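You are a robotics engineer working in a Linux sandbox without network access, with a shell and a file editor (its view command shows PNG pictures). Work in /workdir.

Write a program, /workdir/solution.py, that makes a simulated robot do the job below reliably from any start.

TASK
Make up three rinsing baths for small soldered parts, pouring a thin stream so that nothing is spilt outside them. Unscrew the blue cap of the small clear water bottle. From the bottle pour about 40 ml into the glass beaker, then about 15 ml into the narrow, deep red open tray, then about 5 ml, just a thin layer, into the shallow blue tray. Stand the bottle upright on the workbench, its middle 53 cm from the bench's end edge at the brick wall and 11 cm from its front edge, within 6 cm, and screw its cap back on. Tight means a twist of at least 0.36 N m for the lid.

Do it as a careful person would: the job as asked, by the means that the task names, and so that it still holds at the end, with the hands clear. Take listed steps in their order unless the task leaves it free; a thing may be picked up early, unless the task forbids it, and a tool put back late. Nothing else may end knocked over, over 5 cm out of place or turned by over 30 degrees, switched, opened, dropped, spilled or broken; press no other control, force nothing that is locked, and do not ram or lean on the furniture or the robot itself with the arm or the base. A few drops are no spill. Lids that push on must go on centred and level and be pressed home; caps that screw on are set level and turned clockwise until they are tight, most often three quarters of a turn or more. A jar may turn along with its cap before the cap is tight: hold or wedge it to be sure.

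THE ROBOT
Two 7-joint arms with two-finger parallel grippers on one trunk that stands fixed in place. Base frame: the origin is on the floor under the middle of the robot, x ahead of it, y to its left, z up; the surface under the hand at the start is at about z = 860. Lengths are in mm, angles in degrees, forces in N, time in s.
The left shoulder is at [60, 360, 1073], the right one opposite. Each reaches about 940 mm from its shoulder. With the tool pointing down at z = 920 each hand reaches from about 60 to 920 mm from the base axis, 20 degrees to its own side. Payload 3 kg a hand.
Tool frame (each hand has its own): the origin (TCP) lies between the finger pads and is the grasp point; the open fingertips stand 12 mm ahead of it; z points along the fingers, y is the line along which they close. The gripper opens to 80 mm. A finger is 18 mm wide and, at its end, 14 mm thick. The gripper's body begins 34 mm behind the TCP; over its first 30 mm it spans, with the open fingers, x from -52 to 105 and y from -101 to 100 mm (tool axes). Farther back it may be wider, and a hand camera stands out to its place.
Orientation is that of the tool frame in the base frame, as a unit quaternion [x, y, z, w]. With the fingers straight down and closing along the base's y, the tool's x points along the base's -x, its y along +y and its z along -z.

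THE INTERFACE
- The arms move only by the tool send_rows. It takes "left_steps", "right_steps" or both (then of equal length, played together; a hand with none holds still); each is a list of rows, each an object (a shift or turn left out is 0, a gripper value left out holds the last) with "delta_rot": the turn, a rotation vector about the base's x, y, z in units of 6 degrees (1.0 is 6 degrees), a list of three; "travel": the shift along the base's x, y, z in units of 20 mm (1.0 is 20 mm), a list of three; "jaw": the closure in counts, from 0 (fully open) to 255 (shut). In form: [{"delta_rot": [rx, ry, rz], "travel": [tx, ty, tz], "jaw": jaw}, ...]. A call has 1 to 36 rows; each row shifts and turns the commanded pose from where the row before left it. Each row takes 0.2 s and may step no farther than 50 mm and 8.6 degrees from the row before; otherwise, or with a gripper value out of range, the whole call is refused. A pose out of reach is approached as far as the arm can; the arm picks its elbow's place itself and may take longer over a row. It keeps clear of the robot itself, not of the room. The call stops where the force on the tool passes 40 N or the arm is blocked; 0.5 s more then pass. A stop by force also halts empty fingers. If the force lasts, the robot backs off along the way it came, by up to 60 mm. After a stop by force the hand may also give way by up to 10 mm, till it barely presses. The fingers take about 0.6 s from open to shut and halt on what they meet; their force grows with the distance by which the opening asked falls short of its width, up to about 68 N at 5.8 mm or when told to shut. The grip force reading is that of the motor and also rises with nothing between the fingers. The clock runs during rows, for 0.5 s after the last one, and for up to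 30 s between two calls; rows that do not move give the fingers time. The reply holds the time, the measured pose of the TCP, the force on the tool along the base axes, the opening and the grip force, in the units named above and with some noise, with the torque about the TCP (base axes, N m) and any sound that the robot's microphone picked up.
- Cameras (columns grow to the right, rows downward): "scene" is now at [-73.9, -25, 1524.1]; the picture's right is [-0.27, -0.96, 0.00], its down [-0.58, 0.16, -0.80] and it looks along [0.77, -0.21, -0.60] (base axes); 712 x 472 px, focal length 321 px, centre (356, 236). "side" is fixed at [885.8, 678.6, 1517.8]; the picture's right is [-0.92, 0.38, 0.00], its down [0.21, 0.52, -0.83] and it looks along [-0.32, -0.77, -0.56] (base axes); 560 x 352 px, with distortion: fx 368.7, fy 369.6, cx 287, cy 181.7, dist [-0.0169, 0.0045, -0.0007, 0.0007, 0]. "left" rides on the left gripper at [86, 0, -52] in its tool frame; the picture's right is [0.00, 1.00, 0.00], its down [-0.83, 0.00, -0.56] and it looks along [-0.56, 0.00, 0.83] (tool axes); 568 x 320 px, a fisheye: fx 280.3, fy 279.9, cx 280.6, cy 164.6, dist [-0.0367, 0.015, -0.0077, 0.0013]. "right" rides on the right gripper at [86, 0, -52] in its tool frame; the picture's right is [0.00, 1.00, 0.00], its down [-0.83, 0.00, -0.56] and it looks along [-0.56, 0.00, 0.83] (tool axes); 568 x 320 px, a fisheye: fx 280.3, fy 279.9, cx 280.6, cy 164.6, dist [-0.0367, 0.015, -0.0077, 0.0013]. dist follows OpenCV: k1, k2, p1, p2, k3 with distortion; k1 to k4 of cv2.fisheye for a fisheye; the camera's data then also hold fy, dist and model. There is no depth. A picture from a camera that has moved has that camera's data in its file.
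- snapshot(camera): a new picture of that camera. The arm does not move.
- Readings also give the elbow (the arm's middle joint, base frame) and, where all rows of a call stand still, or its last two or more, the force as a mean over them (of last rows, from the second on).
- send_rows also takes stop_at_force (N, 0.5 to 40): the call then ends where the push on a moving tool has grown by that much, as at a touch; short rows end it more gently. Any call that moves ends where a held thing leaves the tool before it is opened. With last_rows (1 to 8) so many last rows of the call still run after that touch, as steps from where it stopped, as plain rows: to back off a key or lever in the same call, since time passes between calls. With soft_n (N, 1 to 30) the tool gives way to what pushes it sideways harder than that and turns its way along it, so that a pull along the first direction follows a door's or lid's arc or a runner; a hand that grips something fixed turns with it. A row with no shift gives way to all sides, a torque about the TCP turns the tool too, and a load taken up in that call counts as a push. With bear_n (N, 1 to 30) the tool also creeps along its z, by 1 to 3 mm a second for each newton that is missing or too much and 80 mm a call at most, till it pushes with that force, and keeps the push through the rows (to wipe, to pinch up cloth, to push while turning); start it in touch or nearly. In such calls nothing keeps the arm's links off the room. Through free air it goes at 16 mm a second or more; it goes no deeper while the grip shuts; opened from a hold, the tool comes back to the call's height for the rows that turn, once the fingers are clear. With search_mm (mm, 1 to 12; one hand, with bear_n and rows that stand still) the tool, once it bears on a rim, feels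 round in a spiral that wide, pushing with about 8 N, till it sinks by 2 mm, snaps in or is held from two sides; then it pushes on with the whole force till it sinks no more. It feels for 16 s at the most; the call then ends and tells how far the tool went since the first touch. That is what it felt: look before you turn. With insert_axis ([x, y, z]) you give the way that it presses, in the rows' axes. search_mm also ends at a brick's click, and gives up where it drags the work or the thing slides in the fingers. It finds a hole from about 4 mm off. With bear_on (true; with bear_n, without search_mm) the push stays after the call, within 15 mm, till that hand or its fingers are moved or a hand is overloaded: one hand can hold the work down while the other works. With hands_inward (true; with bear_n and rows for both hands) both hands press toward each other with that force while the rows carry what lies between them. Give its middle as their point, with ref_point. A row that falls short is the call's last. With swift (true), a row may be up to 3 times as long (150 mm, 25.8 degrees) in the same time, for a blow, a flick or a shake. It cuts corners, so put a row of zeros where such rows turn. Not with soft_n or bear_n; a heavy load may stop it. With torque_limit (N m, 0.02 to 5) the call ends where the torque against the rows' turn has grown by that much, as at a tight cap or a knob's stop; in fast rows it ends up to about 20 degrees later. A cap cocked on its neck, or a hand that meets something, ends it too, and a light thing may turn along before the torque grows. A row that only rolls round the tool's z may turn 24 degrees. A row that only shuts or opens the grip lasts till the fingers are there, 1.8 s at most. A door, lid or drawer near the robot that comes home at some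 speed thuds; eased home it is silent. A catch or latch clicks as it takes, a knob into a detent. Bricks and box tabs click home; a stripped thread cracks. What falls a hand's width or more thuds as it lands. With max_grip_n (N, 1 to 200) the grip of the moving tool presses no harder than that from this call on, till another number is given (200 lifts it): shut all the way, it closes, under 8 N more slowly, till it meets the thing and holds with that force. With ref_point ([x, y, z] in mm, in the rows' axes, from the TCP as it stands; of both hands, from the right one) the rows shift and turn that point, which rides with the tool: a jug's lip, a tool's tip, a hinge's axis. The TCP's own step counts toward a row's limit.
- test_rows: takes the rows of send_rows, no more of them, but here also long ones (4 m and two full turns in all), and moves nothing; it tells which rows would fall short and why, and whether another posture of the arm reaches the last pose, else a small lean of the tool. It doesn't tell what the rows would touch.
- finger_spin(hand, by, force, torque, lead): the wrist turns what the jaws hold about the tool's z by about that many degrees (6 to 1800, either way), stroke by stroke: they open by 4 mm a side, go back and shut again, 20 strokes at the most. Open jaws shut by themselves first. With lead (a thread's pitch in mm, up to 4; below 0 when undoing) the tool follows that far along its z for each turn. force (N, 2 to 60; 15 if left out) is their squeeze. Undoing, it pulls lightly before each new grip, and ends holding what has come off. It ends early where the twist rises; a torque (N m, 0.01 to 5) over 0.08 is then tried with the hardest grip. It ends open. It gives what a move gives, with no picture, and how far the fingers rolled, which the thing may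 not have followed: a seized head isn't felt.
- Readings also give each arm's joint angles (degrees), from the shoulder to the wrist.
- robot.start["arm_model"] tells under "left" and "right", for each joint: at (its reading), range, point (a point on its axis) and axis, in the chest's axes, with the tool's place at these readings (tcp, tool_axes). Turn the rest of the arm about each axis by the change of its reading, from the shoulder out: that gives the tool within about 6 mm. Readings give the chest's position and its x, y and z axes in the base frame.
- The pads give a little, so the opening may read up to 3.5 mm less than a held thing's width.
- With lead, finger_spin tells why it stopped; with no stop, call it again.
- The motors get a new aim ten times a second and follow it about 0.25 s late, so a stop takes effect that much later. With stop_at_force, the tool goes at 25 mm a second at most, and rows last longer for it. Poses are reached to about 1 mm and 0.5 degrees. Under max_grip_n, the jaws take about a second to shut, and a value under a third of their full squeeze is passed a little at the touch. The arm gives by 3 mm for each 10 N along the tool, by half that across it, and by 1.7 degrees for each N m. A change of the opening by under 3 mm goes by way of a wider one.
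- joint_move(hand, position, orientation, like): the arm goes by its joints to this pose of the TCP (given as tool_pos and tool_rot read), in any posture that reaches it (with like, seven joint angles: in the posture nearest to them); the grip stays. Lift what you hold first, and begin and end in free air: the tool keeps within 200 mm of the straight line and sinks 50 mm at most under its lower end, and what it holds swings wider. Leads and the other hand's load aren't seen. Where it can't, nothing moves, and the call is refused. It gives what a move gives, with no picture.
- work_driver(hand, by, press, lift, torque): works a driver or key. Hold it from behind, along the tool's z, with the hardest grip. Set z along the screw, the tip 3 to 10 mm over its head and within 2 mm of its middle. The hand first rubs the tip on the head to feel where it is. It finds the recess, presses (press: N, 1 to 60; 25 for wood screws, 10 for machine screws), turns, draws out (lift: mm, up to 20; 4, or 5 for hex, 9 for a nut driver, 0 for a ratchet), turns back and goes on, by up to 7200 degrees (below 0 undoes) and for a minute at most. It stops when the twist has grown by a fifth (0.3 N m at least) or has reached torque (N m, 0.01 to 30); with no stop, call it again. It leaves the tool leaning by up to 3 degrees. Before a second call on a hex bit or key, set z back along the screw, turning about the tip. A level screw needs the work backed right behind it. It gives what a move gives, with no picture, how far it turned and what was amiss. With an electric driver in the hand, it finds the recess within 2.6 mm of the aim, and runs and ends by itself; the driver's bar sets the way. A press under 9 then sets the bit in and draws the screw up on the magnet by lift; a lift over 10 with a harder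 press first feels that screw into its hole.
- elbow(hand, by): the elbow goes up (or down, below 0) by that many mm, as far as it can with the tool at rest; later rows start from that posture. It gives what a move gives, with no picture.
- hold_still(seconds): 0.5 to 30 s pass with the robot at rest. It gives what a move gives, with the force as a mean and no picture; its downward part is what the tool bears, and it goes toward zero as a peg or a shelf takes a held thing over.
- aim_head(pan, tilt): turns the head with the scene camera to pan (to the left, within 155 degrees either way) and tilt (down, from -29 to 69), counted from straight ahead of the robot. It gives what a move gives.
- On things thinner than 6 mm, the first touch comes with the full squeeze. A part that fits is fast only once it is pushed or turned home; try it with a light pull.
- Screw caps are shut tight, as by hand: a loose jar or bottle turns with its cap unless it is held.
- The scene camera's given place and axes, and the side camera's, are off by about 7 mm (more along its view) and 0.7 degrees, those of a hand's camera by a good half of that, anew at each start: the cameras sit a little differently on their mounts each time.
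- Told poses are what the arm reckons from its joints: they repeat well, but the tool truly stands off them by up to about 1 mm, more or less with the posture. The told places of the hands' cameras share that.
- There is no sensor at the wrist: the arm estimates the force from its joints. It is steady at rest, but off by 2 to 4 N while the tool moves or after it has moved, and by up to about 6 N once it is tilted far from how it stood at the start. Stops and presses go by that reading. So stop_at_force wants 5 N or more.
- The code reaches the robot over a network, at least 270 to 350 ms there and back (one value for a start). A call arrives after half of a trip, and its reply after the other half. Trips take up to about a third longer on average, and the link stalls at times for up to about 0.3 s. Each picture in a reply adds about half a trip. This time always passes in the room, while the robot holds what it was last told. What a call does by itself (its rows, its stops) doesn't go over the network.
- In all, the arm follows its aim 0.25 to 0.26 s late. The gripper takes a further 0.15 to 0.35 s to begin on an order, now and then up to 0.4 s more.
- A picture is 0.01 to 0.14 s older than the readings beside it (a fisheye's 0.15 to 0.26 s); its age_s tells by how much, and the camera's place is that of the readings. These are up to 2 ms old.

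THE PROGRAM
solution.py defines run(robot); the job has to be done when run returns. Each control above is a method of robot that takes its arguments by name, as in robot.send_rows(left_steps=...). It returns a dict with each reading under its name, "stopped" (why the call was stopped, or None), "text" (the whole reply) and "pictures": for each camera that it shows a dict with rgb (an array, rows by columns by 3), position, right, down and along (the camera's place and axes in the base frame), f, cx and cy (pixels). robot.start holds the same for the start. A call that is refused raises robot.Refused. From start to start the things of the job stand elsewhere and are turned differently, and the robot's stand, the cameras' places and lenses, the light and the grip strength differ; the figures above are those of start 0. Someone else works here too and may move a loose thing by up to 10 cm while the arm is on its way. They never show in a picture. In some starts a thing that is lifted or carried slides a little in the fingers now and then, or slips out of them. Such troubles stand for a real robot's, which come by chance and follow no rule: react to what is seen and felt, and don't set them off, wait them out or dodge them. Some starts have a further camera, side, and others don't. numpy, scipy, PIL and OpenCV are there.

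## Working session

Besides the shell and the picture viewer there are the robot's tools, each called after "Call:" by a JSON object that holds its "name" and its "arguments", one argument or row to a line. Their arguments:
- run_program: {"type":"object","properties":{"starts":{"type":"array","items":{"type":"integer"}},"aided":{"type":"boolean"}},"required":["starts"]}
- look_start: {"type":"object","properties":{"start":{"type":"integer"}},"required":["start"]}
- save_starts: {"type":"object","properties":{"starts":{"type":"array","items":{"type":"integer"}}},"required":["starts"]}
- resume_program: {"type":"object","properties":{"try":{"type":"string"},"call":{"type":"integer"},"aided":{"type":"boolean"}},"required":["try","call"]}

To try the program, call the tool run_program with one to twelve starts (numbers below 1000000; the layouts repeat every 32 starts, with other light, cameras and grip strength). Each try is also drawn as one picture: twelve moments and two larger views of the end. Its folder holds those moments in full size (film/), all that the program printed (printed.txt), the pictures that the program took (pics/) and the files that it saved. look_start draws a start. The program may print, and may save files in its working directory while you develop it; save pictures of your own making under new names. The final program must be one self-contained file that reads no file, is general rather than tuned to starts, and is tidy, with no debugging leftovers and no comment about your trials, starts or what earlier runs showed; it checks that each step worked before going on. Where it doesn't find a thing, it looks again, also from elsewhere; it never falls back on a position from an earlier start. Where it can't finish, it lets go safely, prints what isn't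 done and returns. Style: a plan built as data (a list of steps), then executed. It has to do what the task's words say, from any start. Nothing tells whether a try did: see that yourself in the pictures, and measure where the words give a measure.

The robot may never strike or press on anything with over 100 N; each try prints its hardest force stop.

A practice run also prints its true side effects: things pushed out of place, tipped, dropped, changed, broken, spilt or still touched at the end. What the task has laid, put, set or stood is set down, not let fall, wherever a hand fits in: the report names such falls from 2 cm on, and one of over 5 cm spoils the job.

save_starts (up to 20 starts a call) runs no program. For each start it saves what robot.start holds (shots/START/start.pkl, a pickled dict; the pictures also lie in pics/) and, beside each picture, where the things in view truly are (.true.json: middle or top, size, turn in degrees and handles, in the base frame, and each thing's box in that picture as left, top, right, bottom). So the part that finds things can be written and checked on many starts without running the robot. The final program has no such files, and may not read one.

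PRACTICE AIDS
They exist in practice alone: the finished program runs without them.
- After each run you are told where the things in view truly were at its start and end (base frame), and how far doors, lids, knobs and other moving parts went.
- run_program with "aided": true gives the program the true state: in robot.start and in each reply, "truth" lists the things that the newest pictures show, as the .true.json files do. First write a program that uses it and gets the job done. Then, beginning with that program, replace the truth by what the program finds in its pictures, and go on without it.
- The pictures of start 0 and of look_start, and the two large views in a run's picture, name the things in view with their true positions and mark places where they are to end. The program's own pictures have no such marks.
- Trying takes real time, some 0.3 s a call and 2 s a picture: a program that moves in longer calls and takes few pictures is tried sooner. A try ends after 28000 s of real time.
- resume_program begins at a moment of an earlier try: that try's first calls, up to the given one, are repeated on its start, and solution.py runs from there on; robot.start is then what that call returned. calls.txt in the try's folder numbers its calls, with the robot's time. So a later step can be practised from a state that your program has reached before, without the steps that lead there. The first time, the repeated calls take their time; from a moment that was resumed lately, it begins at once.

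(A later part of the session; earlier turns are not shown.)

```bash
cd /workdir && ls && ls runs && wc -l src/*.py dev/*.py
```

```text
build.py
dev
mont.py
pics
runs
sh.py
shots
solution.py
src
start0
summ.py
t1.py
v
003_start0
004_start0
005_start0
006_start0
007_start0
008_start0
009_start30
010_start30
011_start30
012_start20
013_start20
014_start0
014_start16
014_start29
014_start5
015_start20
015_start7
   276 src/p1_core.py
   425 src/p2_vision.py
   207 src/p3_plan.py
   586 src/p4_job.py
   103 dev/base.py
    47 dev/cam.py
    11 dev/dbg.py
    21 dev/e1.py
    23 dev/e2.py
    29 dev/e3.py
    15 dev/e4.py
    25 dev/e5.py
    19 dev/e5b.py
    19 dev/e6.py
    24 dev/e7.py
    35 dev/e8.py
    34 dev/fit1.py
    17 dev/lay.py
    17 dev/lib.py
    23 dev/study.py
    27 dev/t1.py
    24 dev/t2.py
     7 dev/t3.py
     8 dev/t4.py
    18 dev/t5.py
    13 dev/t6.py
    15 dev/t7.py
    78 dev/tail.py
  2146 total
```

```bash
cd /workdir && cat src/p1_core.py
```

```text
import math
from collections import namedtuple
from functools import cached_property

import cv2
import numpy as np
from scipy import ndimage
from scipy.optimize import least_squares
from scipy.spatial.transform import Rotation, Slerp

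# ---------------------------------------------------------------- geometry (mm, degrees)

BENCH_Z = 860.0
UP = np.array([0.0, 0.0, 1.0])
LEVEL = np.array([[0.0, 0, 1], [0, -1, 0], [1, 0, 0]])   # fingers ahead, camera on top


class Failed(Exception):
    """A step cannot be finished."""


def unit(v):
    v = np.asarray(v, float)
    return v / np.linalg.norm(v, axis=-1, keepdims=True)


def turn(axis, degrees):
    return Rotation.from_rotvec(unit(axis) * degrees, degrees=True).as_matrix()


def yaw(degrees):
    return turn(UP, degrees)


def pitch(degrees):
    return turn([0, 1, 0], degrees)


def heading(v):
    return math.degrees(math.atan2(v[1], v[0]))


def wrap(degrees, period=360.0):
    return (degrees + period / 2) % period - period / 2


def on_bench(xy, height=0.0):
    return np.array([xy[0], xy[1], BENCH_Z + height])


def rotation_between(a, b):
    return Rotation.from_matrix(b @ a.T).as_rotvec(degrees=True)


def circle(radius, z=0.0, n=48):
    a = np.linspace(0, 2 * np.pi, n, endpoint=False)
    return np.stack([radius * np.cos(a), radius * np.sin(a), np.full(n, float(z))], -1)


def drum(radius, bottom, top, n=48):
    return np.vstack([circle(radius, bottom, n), circle(radius, top, n)])


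def grid(*axes):
    return np.stack(np.meshgrid(*axes, indexing="ij"), -1)


class Pose:
    """Where the tool is and how it is turned: by heading, tilt and roll from LEVEL.

    Tilt 90 points the fingers down. The heading is not wrapped, so it also tells which way
    round the wrist has to go."""

    def __init__(self, place, heading, tilt, roll=0.0):
        self.place = np.asarray(place, float)
        self.angles = np.array([heading, tilt, roll], float)

    @cached_property
    def rot(self):
        return Rotation.from_euler("ZYZ", self.angles, degrees=True).as_matrix() @ LEVEL

    @property
    def height(self):
        return self.place[2] - BENCH_Z

    def shifted(self, by):
        return Pose(self.place + by, *self.angles)

    def backed(self, mm):
        return self.shifted(-mm * self.rot[:, 2])

    def at_height(self, height):
        return Pose(on_bench(self.place, height), *self.angles)

    def raised_to(self, height):
        return self.at_height(max(height, self.height))

    def turned(self, degrees):
        return Pose(self.place, *(self.angles + (degrees, 0, 0)))

    def carry(self, points):
        """Points of the tool frame in the base frame."""
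        return self.place + points @ self.rot.T

    def steps_to(self, other, degrees, mm=np.inf):
        count = math.ceil(max(np.abs(other.angles - self.angles).max() / degrees,
                              np.linalg.norm(other.place - self.place) / mm, 1e-6))
        return [Pose(self.place + s * (other.place - self.place),
                     *(self.angles + s * (other.angles - self.angles)))
                for s in np.arange(1, count + 1) / count]


def in_steps(poses, degrees, mm=np.inf):
    """The poses after the first, with more of them where they are far apart."""
    return [step for a, b in zip(poses, poses[1:]) for step in a.steps_to(b, degrees, mm)]


def resample(frames, mm, degrees):
    """Frames (place, rot) along a path, at most mm and degrees apart, in pieces of one call each."""
    places = np.array([place for place, _ in frames], float)
    turns = Rotation.from_matrix([rot for _, rot in frames])
    steps = np.maximum(np.linalg.norm(np.diff(places, axis=0), axis=1) / mm,
                       np.degrees((turns[1:] * turns[:-1].inv()).magnitude()) / degrees)
    along = np.r_[0.0, np.cumsum(steps + 1e-6)]
    between = Slerp(along, turns)
    count = math.ceil(along[-1] / 32)
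    length = along[-1] / count
    rows = np.arange(math.ceil(length) + (2 if length > 1 else 0))
    speed = np.minimum(1.0, np.minimum(rows + 1, len(rows) - rows) / 3)
    pieces = []
    for k in range(count):
        s = np.minimum((k + np.cumsum(speed) / speed.sum()) * length, along[-1])
        xyz = np.stack([np.interp(s, along, c) for c in places.T], -1)
        pieces.append(list(zip(xyz, between(s).as_matrix())))
    return pieces


# ---------------------------------------------------------------- the robot

class Link:
    """The robot's controls, and the newest value of each reading."""

    def __init__(self, robot):
        self.robot = robot
        self.now = dict(robot.start)

    def call(self, control, **arguments):
        try:
            reply = getattr(self.robot, control)(**arguments)
        except self.robot.Refused as refusal:
            raise Failed(f"{control} was refused: {refusal}") from refusal
        self.now.update(reply)
        return reply

    def wait(self, seconds):
        self.call("hold_still", seconds=seconds)


class Arm:
    """One arm: its readings, its moves and its camera."""

    def __init__(self, link, name):
        self.link, self.name = link, name
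        self.side = 1 if name == "left" else -1
        self.shoulder = np.array(link.now["chest position"]) + link.now["arm_model"][name]["point"][0]
        self.rest = Pose((430, 460 * self.side, 1230), 90 * self.side, 90)
        self.aim = self.frame                                  # what the rows start from
        self.at = Pose(self.aim[0], 180 * self.side, 90)       # what the plans start from
        self.mount = np.zeros(4)

    def reading(self, what):
        return np.array(self.link.now[f"{self.name}_{what}"], float)

    @property
    def frame(self):
        return self.reading("tool_pos"), Rotation.from_quat(self.reading("tool_rot")).as_matrix()

    @property
    def height(self):
        return self.frame[0][2] - BENCH_Z

    @property
    def tilt(self):
        return math.degrees(math.acos(np.clip(self.frame[1][2, 0], -1, 1))) * np.sign(-self.frame[1][2, 2])

    @property
    def opening(self):
        return float(self.reading("grip_width"))

    def bearing(self, point):
        return heading(np.asarray(point)[:2] - self.shoulder[:2])

    def slack(self, pose):
        """About how many mm of reach the arm has left in this pose."""
        wrist = pose.backed(210).place - self.shoulder
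        return 715 + 90 * np.linalg.norm(np.cross(unit(wrist), pose.rot[:, 2])) - np.linalg.norm(wrist)

    def rows(self, frames):
        return [{"travel": ((b[0] - a[0]) / 20).tolist(),
                 "delta_rot": (rotation_between(a[1], b[1]) / 6).tolist()}
                for a, b in zip([self.aim] + frames, frames)]

    def can_follow(self, *poses):
        rows = self.rows([(p.place, p.rot) for p in in_steps((self.at,) + poses, 30)])
        reply = self.link.call("test_rows", **{f"{self.name}_steps": rows})
        return not any("fall short" in key for key in reply)

    def send(self, frames, opening=None, **options):
        """One call through these frames, the jaws going first. Returns why it stopped, or None."""
        rows = self.rows(frames)
        if opening is not None:
            rows.insert(0, {"jaw": int(round(255 * (1 - opening / 80)))})
        stopped = self.link.call("send_rows", **{f"{self.name}_steps": rows}, **options)["stopped"]
        if stopped or "bear_n" in options or "soft_n" in options:
            self.aim = self.frame
        elif frames:
            self.aim = frames[-1]
        return stopped

    def follow(self, *poses, mm=45.0, degrees=8.0, opening=None, **options):
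        """Goes along a path. Returns why it was stopped, or None."""
        path = in_steps((self.at,) + poses, 5)
        for piece in resample([self.aim] + [(p.place, p.rot) for p in path], mm, degrees):
            stopped = self.send(piece, opening, **options)
            opening = None
            if stopped:
                self.take_stock(*path)
                return stopped
        self.at = poses[-1]
        return None

    def take_stock(self, *path):
        """Goes on from where the tool has got to."""
        place, rot = self.aim = self.frame
        nearest = min((self.at,) + path, key=lambda p: np.linalg.norm(p.rot - rot))
        self.at = Pose(place, *nearest.angles).turned(rotation_between(nearest.rot, rot)[2])

    def error(self):
        """How far the tool is from where it should be: mm, degrees."""
        place, rot = self.frame
        return (np.linalg.norm(place - self.at.place),
                np.linalg.norm(rotation_between(rot, self.at.rot)))

    def go(self, *poses, **options):
        """Goes along a path through free air, and has to arrive."""
        stopped = self.follow(*poses, **options)
        if stopped:
            raise Failed(f"the {self.name} arm was stopped on its way: {stopped}")
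        mm, degrees = self.error()
        if mm > 1.5 or degrees > 0.6:
            self.aim = self.frame
        if mm > 12 or degrees > 5:
            raise Failed(f"the {self.name} arm did not get where it was sent")

    def settle(self, pose, mm=1.0, degrees=0.5):
        """Comes closely to a pose that is near."""
        self.at = pose
        for _ in range(3):
            if np.all(np.less(self.error(), (mm, degrees))):
                return
            self.aim = self.frame
            self.go(pose, mm=8, degrees=3)

    def lower(self, mm, force=6.0):
        """Goes down till something bears, by so many mm at most. Tells whether it did."""
        return bool(self.follow(self.at.shifted(-mm * UP), mm=3, stop_at_force=force))

    def open(self, opening=80.0):
        self.send([], opening)

    def grip(self, force):
        self.send([], 0.0, max_grip_n=force)
        return self.opening

    def look(self):
        return View(self.link.call("snapshot", camera=self.name)["pictures"][self.name], self.mount)
```

```bash
cd /workdir && cat src/p2_vision.py
```

```text
# ---------------------------------------------------------------- pictures

CAMERA_PLACE = np.array([86.3, 0.0, -52.3])      # in the tool frame
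CAMERA_AXES = np.array([[0, 1, 0], [-0.82686, 0, -0.56241], [-0.56241, 0, 0.82686]])


class View:
    """A picture from a hand's fisheye camera, and where that camera and its tool stood."""

    def __init__(self, picture, mount=(0.0, 0.0, 0.0, 0.0)):
        self.picture = picture
        told = np.array([picture["right"], picture["down"], picture["along"]], float)
        self.place = np.array(picture["position"], float) + np.asarray(mount[:3]) @ told
        self.axes = turn(UP, mount[3]) @ told
        rot = Rotation.from_matrix(told.T @ CAMERA_AXES).as_matrix()
        self.tool = (picture["position"] - rot @ CAMERA_PLACE, rot)
        self.focal = np.array([picture["f"], picture["fy"]], float)
        self.centre = np.array([picture["cx"], picture["cy"]], float)
        self.lens = np.r_[np.array(picture["dist"][:4])[::-1], 1.0]
        self.size = np.array(picture["rgb"].shape[1::-1])

    @cached_property
    def rgb(self):
        """The picture, with the colour cast of its bright parts taken out."""
        rgb = self.picture["rgb"].astype(np.float32)
        top = rgb.max(-1)
        pale = (top > 0.5 * np.percentile(top, 90)) & (top < 250) & (rgb.min(-1) > 0.72 * top)
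        if pale.sum() < 500:
            return rgb
        cast = np.median(rgb[pale] / top[pale, None], axis=0)
        return rgb * (cast.mean() / cast).astype(np.float32)

    @cached_property
    def light(self):
        return np.log(self.picture["rgb"].astype(np.float32).mean(-1) + 10)

    def tint(self, colour, blur=0.6):
        """How red or blue each pixel is, whatever its brightness: 0 for grey."""
        rgb = cv2.GaussianBlur(self.rgb, (0, 0), blur)
        return excess(rgb, colour) / (rgb.sum(-1) + 40)

    def pixels(self, points):
        seen = (np.asarray(points, float) - self.place) @ self.axes.T
        off = np.hypot(seen[..., 0], seen[..., 1]) + 1e-9
        angle = np.arctan2(off, seen[..., 2])
        scale = angle * np.polyval(self.lens, np.minimum(angle, 1.2) ** 2) / off
        return seen[..., :2] * scale[..., None] * self.focal + self.centre

    def rays(self, pixels):
        flat = (np.asarray(pixels, float) - self.centre) / self.focal
        off = np.linalg.norm(flat, axis=-1, keepdims=True) + 1e-9
        angle = off
        for _ in range(6):
            angle = off / np.polyval(self.lens, angle ** 2)
        return np.concatenate([flat * np.sin(angle) / off, np.cos(angle)], -1) @ self.axes

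    def meet(self, ray, height):
        """Where a ray from the camera is this high over the bench."""
        return self.place + ray * (BENCH_Z + height - self.place[2]) / ray[2]

    def holds(self, pixels, margin=2):
        inside = ((pixels >= margin) & (pixels < self.size - 1 - margin)).all(-1)
        return inside & (np.linalg.norm((pixels - self.centre) / self.focal, axis=-1) < 1.0)

    def sample(self, image, points):
        return sample(image, self.pixels(points))


def sample(image, pixels):
    return ndimage.map_coordinates(image, [pixels[..., 1], pixels[..., 0]], order=1, mode="nearest")


def peak(values):
    """The place of the greatest value, to a fraction of a step."""
    i = int(np.clip(np.argmax(values), 1, len(values) - 2))
    before, here, after = values[i - 1:i + 2]
    return i + float(np.clip(0.5 * (after - before) / max(2 * here - before - after, 1e-9), -1, 1))


# ---------------------------------------------------------------- a hand's camera on its mount

PAD_HALF, PAD_TIP, PAD_ROOT, PAD_THICK = 9.0, 10.2, -4.5, 9.0


def pad_edges(opening):
    """Points on the outline of the two dark finger pads, and their outward ways (tool frame)."""
    points, outward = [], []
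    for side in (-1, 1):
        inner, outer = side * opening / 2, side * (opening / 2 + PAD_THICK)
        for s in np.linspace(0.2, 0.8, 7):
            y, z = inner + s * (outer - inner), PAD_ROOT + s * (PAD_TIP - PAD_ROOT)
            points += [(PAD_HALF, y, PAD_TIP), (-PAD_HALF, y, PAD_ROOT), (PAD_HALF, outer, z)]
            outward += [(0, 0, 1), (0, 0, -1), (0, side, 0)]
    return np.array(points), np.array(outward, float)


def find_mount(pictures, opening=80.0):
    """How the camera sits off its told place (shift and roll), from the pads in its pictures."""
    pose = View(pictures[-1]).tool
    lights = [View(picture).light for picture in pictures]
    light = cv2.GaussianBlur(np.max(lights, axis=0), (0, 0), 0.8)
    points, outward = pad_edges(opening)
    points, outward = pose[0] + points @ pose[1].T, outward @ pose[1].T

    def outline(mount):
        view = View(pictures[-1], mount)
        at = view.pixels(points)
        return at, unit(view.pixels(points + outward) - at)

    best = (-np.inf, None)
    shifts = grid(np.arange(-26, 27), np.arange(-26, 27)).reshape(-1, 1, 2)
    for depth in np.arange(-9, 9.1, 1.5):
        at, out = outline((0, 0, depth, 0))
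        step = sample(light, at + 2 * out + shifts) - sample(light, at - 2 * out + shifts)
        score = np.clip(step, -0.3, 0.5).mean(1)
        best = max(best, (score.max(), at + shifts[score.argmax()]), key=lambda item: item[0])
    mount = least_squares(lambda m: (outline(m)[0] - best[1]).ravel(), np.zeros(4)).x
    offsets = np.arange(-3, 3.1, 0.5)
    for _ in range(2):
        at, out = outline(mount)
        across = sample(np.exp(light), at[:, None] + offsets[:, None] * out[:, None])
        edge = at + out * np.array([[offsets[0] + 0.5 * peak(np.gradient(a))] for a in across])
        fit = least_squares(lambda m: ((outline(m)[0] - edge) * out).sum(1), mount,
                            loss="soft_l1", f_scale=0.4)
        mount = fit.x
    return mount if best[0] > 0.3 and np.median(np.abs(fit.fun)) < 0.7 else None


# ---------------------------------------------------------------- the bench

class Bench:
    """The bench top's frame: depth from its front edge, and distance from its end at the wall."""

    def __init__(self, corner, angle):
        self.corner, self.angle = np.asarray(corner, float), angle
        self.axes = yaw(angle)[:2, :2]

    def point(self, local, height=0.0):
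        xy = self.corner + np.asarray(local, float) @ self.axes.T
        return np.concatenate([xy, np.full(xy.shape[:-1] + (1,), BENCH_Z + height)], -1)

    def local(self, points):
        return (np.asarray(points, float)[..., :2] - self.corner) @ self.axes


def edge_points(view, lines):
    """Where each line of points first passes from the dark beyond the bench on to its white top."""
    pixels = view.pixels(lines)
    grey = sample(view.rgb.min(-1), pixels)
    seen = view.holds(pixels)
    white = np.percentile(grey[seen], 85) if seen.any() else 255
    found = []
    for line, values, ok in zip(lines, grey, seen):
        run = np.convolve((values > 0.62 * white) & ok, np.ones(20), "valid") == 20
        i = int(run.argmax())
        if run.any() and i > 16 and ok[i - 16] and values[i - 16:i - 8].min() < 0.55 * white:
            top = np.median(values[i + 8:i + 20])
            found.append(line[i + int(np.argmax(values[i:] > 0.87 * top)) - 1, :2])
    return np.reshape(found, (-1, 2))


def front_edge(view):
    """Slope and offset (x against y) of the bench's front edge, or None."""
    lines = Bench((0, 0), 0).point(grid(np.arange(-500, 600, 15), np.arange(350, 900, 2))[..., ::-1])
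    x, y = edge_points(view, lines).T
    if len(x) < 20:
        return None
    fit = least_squares(lambda p: p[0] * y + p[1] - x, (0.0, np.median(x)), loss="cauchy",
                        f_scale=2, x_scale=(0.01, 1))
    return fit.x if (np.abs(fit.fun) < 5).sum() >= 20 else None


def end_edge(view, bench):
    """How far along the front edge the bench ends, or None."""
    lines = bench.point(grid(np.arange(130, 400, 8), np.arange(-850, -100, 2)))
    ends = bench.local(edge_points(view, lines))[:, 1]
    agree = np.abs(ends[:, None] - ends) < 6
    if len(ends) == 0 or agree.sum(1).max() < 10:
        return None
    return float(np.median(ends[agree[agree.sum(1).argmax()]]))


def find_bench(views):
    lines = [line for line in map(front_edge, views) if line is not None]
    if not lines:
        return None
    slope, offset = np.mean(lines, axis=0)
    bench = Bench((offset, 0), -math.degrees(math.atan(slope)))
    ends = [end for end in (end_edge(view, bench) for view in views) if end is not None]
    if not ends:
        return None
    end = np.mean([end for end in ends if end < min(ends) + 25])
    return Bench(bench.point((0, end))[:2], bench.angle)


# ---------------------------------------------------------------- the things

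def block(length, width, height):
    return np.array([(x * length / 2, y * width / 2, z * height)
                     for x in (-1, 1) for y in (-1, 1) for z in (0, 1)])


RING_Z, LIP_Z, CAP_Z = 131.3, 148.0, 135.0      # over the bottle's foot
BEAKER_RADIUS, BEAKER_HEIGHT = 35.0, 95.0
RING_CORE, RING_TUBE, INNER_RADIUS = 13.65, 1.0, 26.5
RING = drum(RING_CORE + RING_TUBE, -0.7, 0.7)
CAP = np.vstack([drum(15.2, 1.0, 15.0), drum(14.4, 0.0, 16.0)])

Shape = namedtuple("Shape", "colour points turns")
SHAPES = {
    "red tray": Shape("red", block(50, 34, 20), True),
    "blue tray": Shape("blue", block(60, 50, 8), True),
    "capped bottle": Shape("blue", np.vstack([CAP + CAP_Z * UP, RING + RING_Z * UP]), False),
    "open bottle": Shape("blue", RING + RING_Z * UP, False),
    "cap": Shape("blue", CAP, False),
}
Sighting = namedtuple("Sighting", "xy angle doubt")


class Patch:
    """A coloured patch in a picture, held as how far its outline reaches in each direction."""

    ways = circle(1.0, n=36)[:, :2]

    def __init__(self, view, outline):
        self.view = view
        self.whole = bool(view.holds(outline).all())
        rays = view.rays(outline)
        self.ray = unit(rays.mean(0))
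        sideways = unit(np.cross(self.ray, view.axes[1]))
        self.axes = np.array([sideways, np.cross(self.ray, sideways), self.ray])
        self.reach = self.support(view.place + rays)

    def support(self, points):
        seen = (points - self.view.place) @ self.axes.T
        return ((seen[:, :2] / np.maximum(seen[:, 2:], 1e-3)) @ self.ways.T).max(0)

    def facing(self, direction, degrees):
        """Which of the directions lie within so many degrees of this one in space."""
        return self.ways @ unit(self.axes[:2] @ direction) > math.cos(math.radians(degrees))

    def misfit(self, points):
        """By how many pixels a body's outline differs from the patch's, in each direction."""
        return (self.support(points) - self.reach) * self.view.focal[0]


def excess(rgb, colour):
    """By how much red or blue outweighs the other colours."""
    r, g, b = np.moveaxis(rgb, -1, 0)
    return b - r if colour == "blue" else r - np.maximum(g, b)


def patches(view, colour):
    rgb = cv2.GaussianBlur(view.rgb, (0, 0), 0.6)
    labels, _ = ndimage.label(view.tint(colour) > 0.09)
    for i, box in enumerate(ndimage.find_objects(labels), 1):
        box = tuple(slice(max(s.start - 4, 0), s.stop + 4) for s in box)
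        mine = labels[box] == i
        if mine.sum() < 40:
            continue
        amount = excess(rgb[box], colour)
        full = ndimage.maximum_filter(np.where(mine, amount, 0), 7)
        share = np.where(ndimage.binary_dilation(mine, iterations=3), amount / (full + 1e-9), 0)
        fine = cv2.resize(share, None, fx=4, fy=4, interpolation=cv2.INTER_LINEAR)
        dots = cv2.findNonZero((fine > 0.5).astype(np.uint8))
        yield Patch(view, (cv2.convexHull(dots)[:, 0] - 1.5) / 4 + (box[1].start, box[0].start))


def fit_shape(patch, name):
    """Where the thing stands if this patch is its outline, or None if it cannot be."""
    shape, view = SHAPES[name], patch.view
    height = shape.points[:, 2].mean()
    if not patch.whole or patch.ray[2] > -0.15:
        return None
    start = view.meet(patch.ray, height)
    pixel = np.linalg.norm(start - view.place) / view.focal[0]
    used = patch.facing(-UP, 115) if name == "open bottle" else slice(None)

    def misfit(p):
        return patch.misfit(shape.points @ yaw(p[2]).T + on_bench(p[:2]))[used] + p[3]

    if abs(misfit((*start[:2], 0, 0)).mean()) * pixel > 8:
        return None
    fits = [least_squares(misfit, (*start[:2], angle, 0), loss="soft_l1", f_scale=0.7)
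            for angle in ((0, 45, 90, 135) if shape.turns else (0,))]
    fit = min(fits, key=lambda f: f.cost)
    rough, swollen = np.sqrt(np.mean(fit.fun ** 2)) * pixel, abs(fit.x[3] + 1.3) * pixel
    if rough > 0.6 + 0.5 * pixel or swollen > 1.2 + 1.3 * pixel:
        return None
    return Sighting(fit.x[:2], wrap(fit.x[2], 180), (pixel + rough) / -patch.ray[2])


def find_beaker(view, bench, zone, least=0.3):
    """The beaker's thin dark rim, as the best circle of its size at its height."""
    reach = int(BEAKER_RADIUS) + 8
    local = grid(np.arange(zone[0] - reach, zone[1] + reach), np.arange(zone[2] - reach, zone[3] + reach))
    pixels = view.pixels(bench.point(local, BEAKER_HEIGHT))
    seen = view.holds(pixels).astype(np.float32)
    light = sample(view.light, pixels)
    uu, vv, uv = (ndimage.gaussian_filter(light, 1.5, order) for order in ((2, 0), (0, 2), (1, 1)))
    weight = seen / (np.sqrt(uu ** 2 + vv ** 2 + 2 * uv ** 2) + 0.004)
    du, dv = np.moveaxis(grid(np.arange(-reach, reach + 1.0), np.arange(-reach, reach + 1.0)), -1, 0)
    radius = np.hypot(du, dv) + 1e-9
    rim = np.exp(-0.5 * ((radius - BEAKER_RADIUS) / 0.9) ** 2)
    rim = rim / rim.sum() / radius ** 2
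    score = sum(cv2.filter2D((part * weight).astype(np.float32), -1, (rim * way).astype(np.float32))
                for part, way in ((uu, du * du), (vv, dv * dv), (uv, 2 * du * dv)))
    score = score[reach:-reach, reach:-reach]
    i, j = np.unravel_index(score.argmax(), score.shape)
    if score[i, j] < least:
        return None
    place = bench.point((zone[0] + peak(score[:, j]), zone[2] + peak(score[i])), BEAKER_HEIGHT)
    way = place - view.place
    pixel = np.linalg.norm(way) / view.focal[0]
    return Sighting(place[:2], 0.0, pixel / -unit(way)[2] / score[i, j])


def find_thing(view, name, bench, zone):
    """The best sighting of a thing within a zone (depth from, to; distance from, to), or None."""
    if name == "beaker":
        return find_beaker(view, bench, zone)
    shape, found = SHAPES[name], []
    for patch in patches(view, shape.colour):
        depth, distance = bench.local(view.meet(patch.ray, shape.points[:, 2].mean()))
        if zone[0] <= depth <= zone[1] and zone[2] <= distance <= zone[3]:
            found.append(fit_shape(patch, name))
    return min(filter(None, found), key=lambda sighting: sighting.doubt, default=None)


def shows_bath(view, name, sighting, ring):
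    """Whether a bath is at its place, as seen through the neck of the bottle (ring: tool frame)."""
    if name == "beaker":
        seen = find_beaker(view, Bench(sighting.xy, 0), (-15, 15, -15, 15), least=0.15)
        return bool(seen) and np.linalg.norm(seen.xy - sighting.xy) < 8
    shape, (place, rot) = SHAPES[name], view.tool
    spots = grid(np.linspace(-0.8, 0.8, 11), np.linspace(-0.8, 0.8, 11), [1.0]).reshape(-1, 3)
    spots = on_bench(sighting.xy) + (spots * shape.points.max(0)) @ yaw(sighting.angle).T
    camera, rays = (view.place - place) @ rot - ring, (spots - view.place) @ rot
    off_axis = np.linalg.norm(camera - rays * camera[0] / rays[:, :1], axis=1)
    free = (np.abs(off_axis - RING_CORE) > 5) & view.holds(view.pixels(spots))
    coloured = view.sample(view.tint(shape.colour), spots[free]) > 0.035
    return free.sum() >= 12 and coloured.mean() > 0.75


def find_ring(view, near, axis, spread, standing=False):
    """Where the blue ring on the bottle's neck is, within spread of near, or None.

    The ring of a standing bottle is looked for at the height of near alone."""
    toward = unit(np.cross(np.cross(axis, view.place - near), axis))
    radial = Rotation.from_rotvec(np.outer(np.linspace(-72, 72, 25), axis), degrees=True).apply(toward)
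    pixel = np.linalg.norm(near - view.place) / view.focal[0]
    across = np.arange(-spread, spread + pixel, min(2 * pixel, 0.7)) / pixel
    if standing:
        ways, shifts = np.eye(3)[:2], grid(across, [0.0])
        depths = np.outer(across * pixel, toward)
    else:
        ways, shifts = np.eye(3), grid(across, across)
        count = 2 * math.ceil(spread / (60 * pixel ** 2)) + 1
        depths = np.outer(np.linspace(-spread, spread, count), unit(near - view.place))
    shifts = shifts.reshape(-1, 1, 2)

    def outline(offset, beyond=0.0):
        core = near + offset + RING_CORE * radial
        outward = unit(np.cross(core - view.place, np.cross(axis, radial)))
        return view.pixels(core + (RING_TUBE + beyond) * outward)

    tint = view.tint("blue", 1.0)
    best = (-np.inf, None)
    for depth in depths:
        inside, *outside = (sample(tint, outline(depth, beyond) + shifts)
                            for beyond in (-0.7, 0.5 + 1.5 * pixel, 3.0, 4.5))
        score = np.clip(inside - np.maximum(np.max(outside, axis=0), 0), -0.1, 0.2).mean(1)
        best = max(best, (score.max(), outline(depth) + shifts[score.argmax()]), key=lambda item: item[0])
    if best[0] < 0.04:
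        return None
    fit = least_squares(lambda p: (outline(p @ ways) - best[1]).ravel(), np.zeros(len(ways)))
    offsets = np.arange(-3, 3.1, 0.25)
    channels = cv2.split(cv2.GaussianBlur(view.rgb, (0, 0), 0.7))
    for _ in range(3):
        at = outline(fit.x @ ways)
        out = unit(outline(fit.x @ ways, 1.0) - at)
        colours = np.array([sample(c, at[:, None] + offsets[:, None] * out[:, None]) for c in channels])
        steep = np.linalg.norm(ndimage.gaussian_filter1d(colours, 2, order=1, mode="nearest"), axis=0)
        steep *= np.gradient(colours[2] - colours[0], axis=1) < 0
        edge = at + out * np.array([[offsets[0] + 0.25 * peak(row)] for row in steep])
        fit = least_squares(lambda p: ((outline(p @ ways) - edge) * out).sum(1), fit.x,
                            loss="cauchy", f_scale=0.3)
    return near + fit.x @ ways if np.median(np.abs(fit.fun)) < 0.45 else None


def find_neck(view, xy, spread=10.0):
    """The standing bottle near xy, by its ring alone, or None."""
    near = on_bench(xy, RING_Z)
    way = near - view.place
    if unit(way)[2] > -0.2 or not view.holds(view.pixels(near), 20):
        return None
    ring = find_ring(view, near, UP, spread, standing=True)
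    return None if ring is None else Sighting(ring[:2], 0.0, way @ way / view.focal[0] / -way[2])


def cap_pixels(view):
    """Which pixels the cap between the fingers covers."""
    place, rot = view.tool
    pixels = grid(*map(np.arange, view.size)).swapaxes(0, 1)
    near = np.linalg.norm(pixels - view.pixels(place + 7 * rot[:, 2]), axis=-1) < 48
    return ndimage.binary_erosion(near & (view.tint("blue") > 0.12))


def find_level(view, ring, axis, lowest, highest):
    """How high the water stands in the held bottle, from its greenish edge on the far wall."""
    away = unit(np.cross(np.cross(axis, ring - view.place), axis))
    around = Rotation.from_rotvec(np.outer(np.arange(-50, 51), axis), degrees=True).apply(away)
    wall = ring + INNER_RADIUS * (around - np.outer(around[:, 2] / axis[2], axis))
    heights = np.arange(lowest - 3, highest + 3, 0.2)
    green = np.log((view.rgb[..., 1] + 10) / (view.rgb[..., 0] + 10))
    green = view.sample(green, wall + (heights - RING_Z)[:, None, None] * axis)
    steps = -ndimage.gaussian_filter(green, (4, 2), order=(1, 0))
    coloured = np.abs(ndimage.gaussian_filter(green, 2) - np.median(green)) > 0.2
    steps[ndimage.maximum_filter(coloured, (25, 9))] = 0
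    middle = np.sort(steps[15:-15], axis=1)[:, 15:-25].mean(1)
    if middle.max() < 0.0012 or middle.argmax() in (0, len(middle) - 1):
        return None
    return heights[15] + 0.2 * peak(middle)
```

```bash
cd /workdir && cat src/p3_plan.py
```

```text
# ---------------------------------------------------------------- room for the hands

class Solid:
    """A box with rounded corners that stands on the bench."""

    def __init__(self, xy, angle, length, width, height, radius=0.0):
        self.xy, self.axes = np.asarray(xy)[:2], yaw(angle)[:2, :2]
        self.half = np.array([length, width]) / 2 - radius
        self.top, self.radius = BENCH_Z + height, radius

    def gap(self, points):
        points = points[points[:, 2] < self.top + AMPLE]
        local = np.abs((points[:, :2] - self.xy) @ self.axes) - self.half
        beside = np.linalg.norm(np.maximum(local, 0), axis=1) - self.radius
        return np.hypot(np.maximum(beside, 0), np.maximum(points[:, 2] - self.top, 0)).min(initial=AMPLE)


def shell(*spans):
    """Points on the faces of a box."""
    points = grid(*(np.linspace(a, b, 2 + (b - a) // 18) for a, b in spans)).reshape(-1, 3)
    return points[(points[..., None] == np.array(spans)).any((1, 2))]


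SCANT, AMPLE = 7.0, 30.0                       # the least room that will do, and plenty of it
HAND = np.vstack([shell((-10, 10), (-62, -40), (-34, 12)), shell((-10, 10), (40, 62), (-34, 12)),
                  shell((-52, 52), (-101, 101), (-110, -34)), shell((52, 105), (-25, 25), (-80, -34)),
                  *(circle(50, z, 20) for z in range(-260, -110, 20))])
BOTTLE = np.vstack([circle(np.interp(z, (105, 129), (28, 13)), z, 16)
                    for z in (0, 21, 42, 63, 84, 105, 117, 131, 148)])
SIZES = {"beaker": (80, 80, 95, 40), "red tray": (50, 34, 20), "blue tray": (60, 50, 8),
         "bottle": (56, 56, 151, 28), "cap": (30, 30, 16, 15)}
KEEP_OUT = [                                   # depth from, to; distance from, to; height
    (-150, 60, 84, 176, 90), (-85, 15, 55, 208, 135), (-55, 75, 50, 210, 25),      # the vice
    (265, 485, 205, 375, 20), (280, 420, 400, 510, 28), (275, 330, 575, 650, 4),   # tools and parts
    (400, 480, 560, 760, 35), (360, 480, 790, 930, 200), (300, 480, 1030, 1600, 60),
    (480, 900, -300, 1600, 300),                                                   # the back
]
WORK_ZONE = (15, 410, 15, 1100)
GOAL, GOAL_RADIUS = np.array([110.0, 530.0]), 60.0

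GRIP_HEIGHT, CAP_GRIP, TRAVEL = 63.0, 15.5, 215.0   # of the tool: on the bottle, on the cap, on its way
Choice = namedtuple("Choice", "merit pose")


def best_of(choices):
    return max(choices, key=lambda choice: choice.merit, default=Choice(-np.inf, None))


def before(grasp):
    """Where the way in to a grasp on the bottle's side begins."""
    return grasp.backed(95).at_height(105)


def above_bottle(xy, grasp_heading, turned=0.0, raised=0.0):
    """The left hand on the cap, clear of the right one that holds the bottle."""
    return Pose(on_bench(xy, CAP_Z + CAP_GRIP + raised), grasp_heading + 180 + turned, 90)


class Workplace:
    """What is known of the bench and the things on it, and where there is room."""

    def __init__(self, bench):
        self.bench = bench
        self.things = {}

    def solids(self, but=None):
        fixed = [Solid(self.bench.point(((a + b) / 2, (c + d) / 2)), self.bench.angle, b - a, d - c, top)
                 for a, b, c, d, top in KEEP_OUT]
        return fixed + [Solid(seen.xy, seen.angle, *SIZES[name])
                        for name, seen in self.things.items() if name != but]

    def room(self, points, but=None):
        return min(solid.gap(points) for solid in self.solids(but))

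    def side_grasp(self, arm, xy):
        """The best pose in which this arm can take or stand the bottle there."""
        solids, choices = self.solids("bottle"), []
        for outward in range(25, 90, 6):
            pose = Pose(on_bench(xy, GRIP_HEIGHT), arm.bearing(xy) + arm.side * outward, 0)
            points = np.vstack([p.carry(HAND) for p in [pose] + pose.steps_to(before(pose), 90, 35)])
            room = min(arm.slack(pose), *(solid.gap(points) for solid in solids))
            if room > SCANT:
                choices.append(Choice(room - 0.15 * abs(outward - 31), pose))
        return best_of(choices)

    def top_grasp(self, arm, name, xy, height):
        """The best pose for taking a thing, or putting it down, from above."""
        poses = [Pose(on_bench(xy, height), arm.side * turned, 90) for turned in range(60, 241, 20)]
        rooms = [min(arm.slack(p.shifted(50 * UP)), self.room(p.carry(HAND), name)) for p in poses]
        return best_of(Choice(room - 0.03 * abs(abs(pose.angles[0]) - 180), pose)
                       for pose, room in zip(poses, rooms) if room > SCANT)

    def spot(self, around, within, step, merit):
        """The best place within so many mm of a point of the bench, the nearer the better."""
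        steps = np.arange(-(within // step), within // step + 1) * step
        offsets = sorted(grid(steps, steps).reshape(-1, 2), key=np.linalg.norm)
        best, place = -np.inf, None
        for offset in offsets:
            distance = np.linalg.norm(offset)
            cost = 3 * distance / step
            if distance > within or AMPLE - cost < best:
                break
            if around[0] + offset[0] >= 60:
                xy = self.bench.point(around + offset)[:2]
                best, place = max((best, place), (merit(xy) - cost, xy), key=lambda item: item[0])
        if place is None:
            raise Failed("there is no free place on the bench")
        return place

    def bottle_spot(self, arms, capper, within):
        """A place near the goal where these arms can take the bottle, and the capper gets at its top."""
        def merit(xy):
            room = min(self.room(on_bench(xy) + BOTTLE, "bottle"),
                       capper.slack(above_bottle(xy, 0, raised=45)))
            if room < SCANT:
                return -np.inf
            return min(room, *(self.side_grasp(arm, xy).merit for arm in arms))
        return self.spot(GOAL, within, within / 4, merit)

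    def cap_spot(self, arm):
        """A place for the cap that is out of the way of the pouring."""
        def merit(xy):
            apart = min(np.linalg.norm(xy - seen.xy) for name, seen in self.things.items() if name != "cap")
            return min(self.top_grasp(arm, "cap", xy, CAP_GRIP).merit, (apart - 60) / 4)
        return self.spot(np.array([70.0, 850.0]), 200, 50, merit)

    def gauge_poses(self, arm):
        """Poses in which the held bottle's water is seen against bare bench, the best first."""
        choices = []
        for local in grid((10, -30, 50), GOAL[1] + arm.side * np.arange(60, 330, 40)).reshape(-1, 2):
            place = self.bench.point(local, TRAVEL)
            pose = Pose(place, arm.bearing(place) + 31 * arm.side, 0)
            behind = on_bench(pose.backed(-200).place) + np.vstack([circle(r, n=16) for r in (10, 40)])
            choices.append(Choice(self.room(behind, "bottle") - 0.02 * abs(place[0] - 620)
                                  - 0.02 * abs(place[1] - 170 * arm.side), pose))
        return [choice.pose for choice in sorted(choices, key=lambda choice: -choice.merit)]


# ---------------------------------------------------------------- pouring

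ROW_TIME, CALL_GAP = 0.2, 0.9            # s: of a row, and from one call's last row to the next call
KEPT_LEVEL, ML_PER_DEGREE = 91.5, 8.65   # what the bottle keeps lying level, and less for each degree more
DRAIN_TIME, SPARE = 3.4, 4.0             # s in which the excess runs off; ml of it left when tipping back
ML_PER_MM, EMPTY_LEVEL = 2.206, 2.1
MOUTH_RADIUS = 11.5


def tilt_keeping(volume):
    return 90 + (KEPT_LEVEL - volume) / ML_PER_DEGREE


def drained(volume, tilts):
    """What is left in the bottle after these tilts, each held for one row."""
    for tilt in tilts:
        volume -= max(tilt - tilt_keeping(volume), 0) * ML_PER_DEGREE * -math.expm1(-ROW_TIME / DRAIN_TIME)
    return volume


def tipping(volume, amount, flow):
    """Tilts, row by row, that start a stream and keep it at this flow till the last tilt is reached."""
    last = tilt_keeping(volume - amount - SPARE)
    tilts = [tilt_keeping(volume) - 2.5]
    while tilts[-1] < last:
        tilts.append(min(tilts[-1] + 0.5, tilt_keeping(drained(volume, tilts) - flow * DRAIN_TIME), last))
    return tilts


class Spout:
    """The held bottle with its lip over a bath, at any tilt."""

    def __init__(self, arm, ring, bath, xy, volume, heading, roll):
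        self.arm, self.heading, self.roll = arm, heading, roll
        self.foot = ring - (RING_Z, 0, 0)
        self.xy = xy - bath.lead * yaw(heading)[:2, 0]
        self.onset = tilt_keeping(volume)
        self.height = max(bath.lip_height, 25 + LIP_Z * math.cos(math.radians(self.onset)))

    def pose(self, tilt, height=None, shift=(0, 0)):
        """At a given height of the lip, else as low as the bottle's foot allows."""
        if height is None:
            height = self.height + 200 * max(np.diff(np.cos(np.radians([self.onset, tilt])))[0], 0)
        pose = Pose((0, 0, 0), self.heading, tilt, self.roll)
        lip = pose.carry(self.foot + (LIP_Z, 0, 0)) + MOUTH_RADIUS * yaw(self.heading) @ pitch(tilt)[:, 0]
        return pose.shifted(on_bench(self.xy + yaw(self.heading)[:2, :2] @ shift, height) - lip)

    def high(self, shift=(0, 0)):
        return self.pose(50, 255, shift)

    def lookouts(self):
        """Poses from which the bath is seen beside the bottle."""
        pairs = [[self.high((-back, side * aside)) for side in (-1, 1)]
                 for back, aside in ((70, 125), (130, 200))]
        return [pose for pair in pairs for pose in sorted(pair, key=self.arm.slack, reverse=True)]

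    def way_down(self):
        return [self.high()] + [self.pose(tilt) for tilt in (CHECK_TILT, self.onset - 2.5, self.onset + 5)]

    def swept(self):
        """Points of the hand and the bottle on the way down."""
        body = np.vstack([HAND, self.foot + BOTTLE @ LEVEL])
        return np.vstack([pose.carry(body) for pose in in_steps(self.way_down(), 8, 40)])


Bath = namedtuple("Bath", "name amount flow lip_height lead")     # ml, ml/s, mm, mm before its middle
CHECK_TILT = 65.0
```

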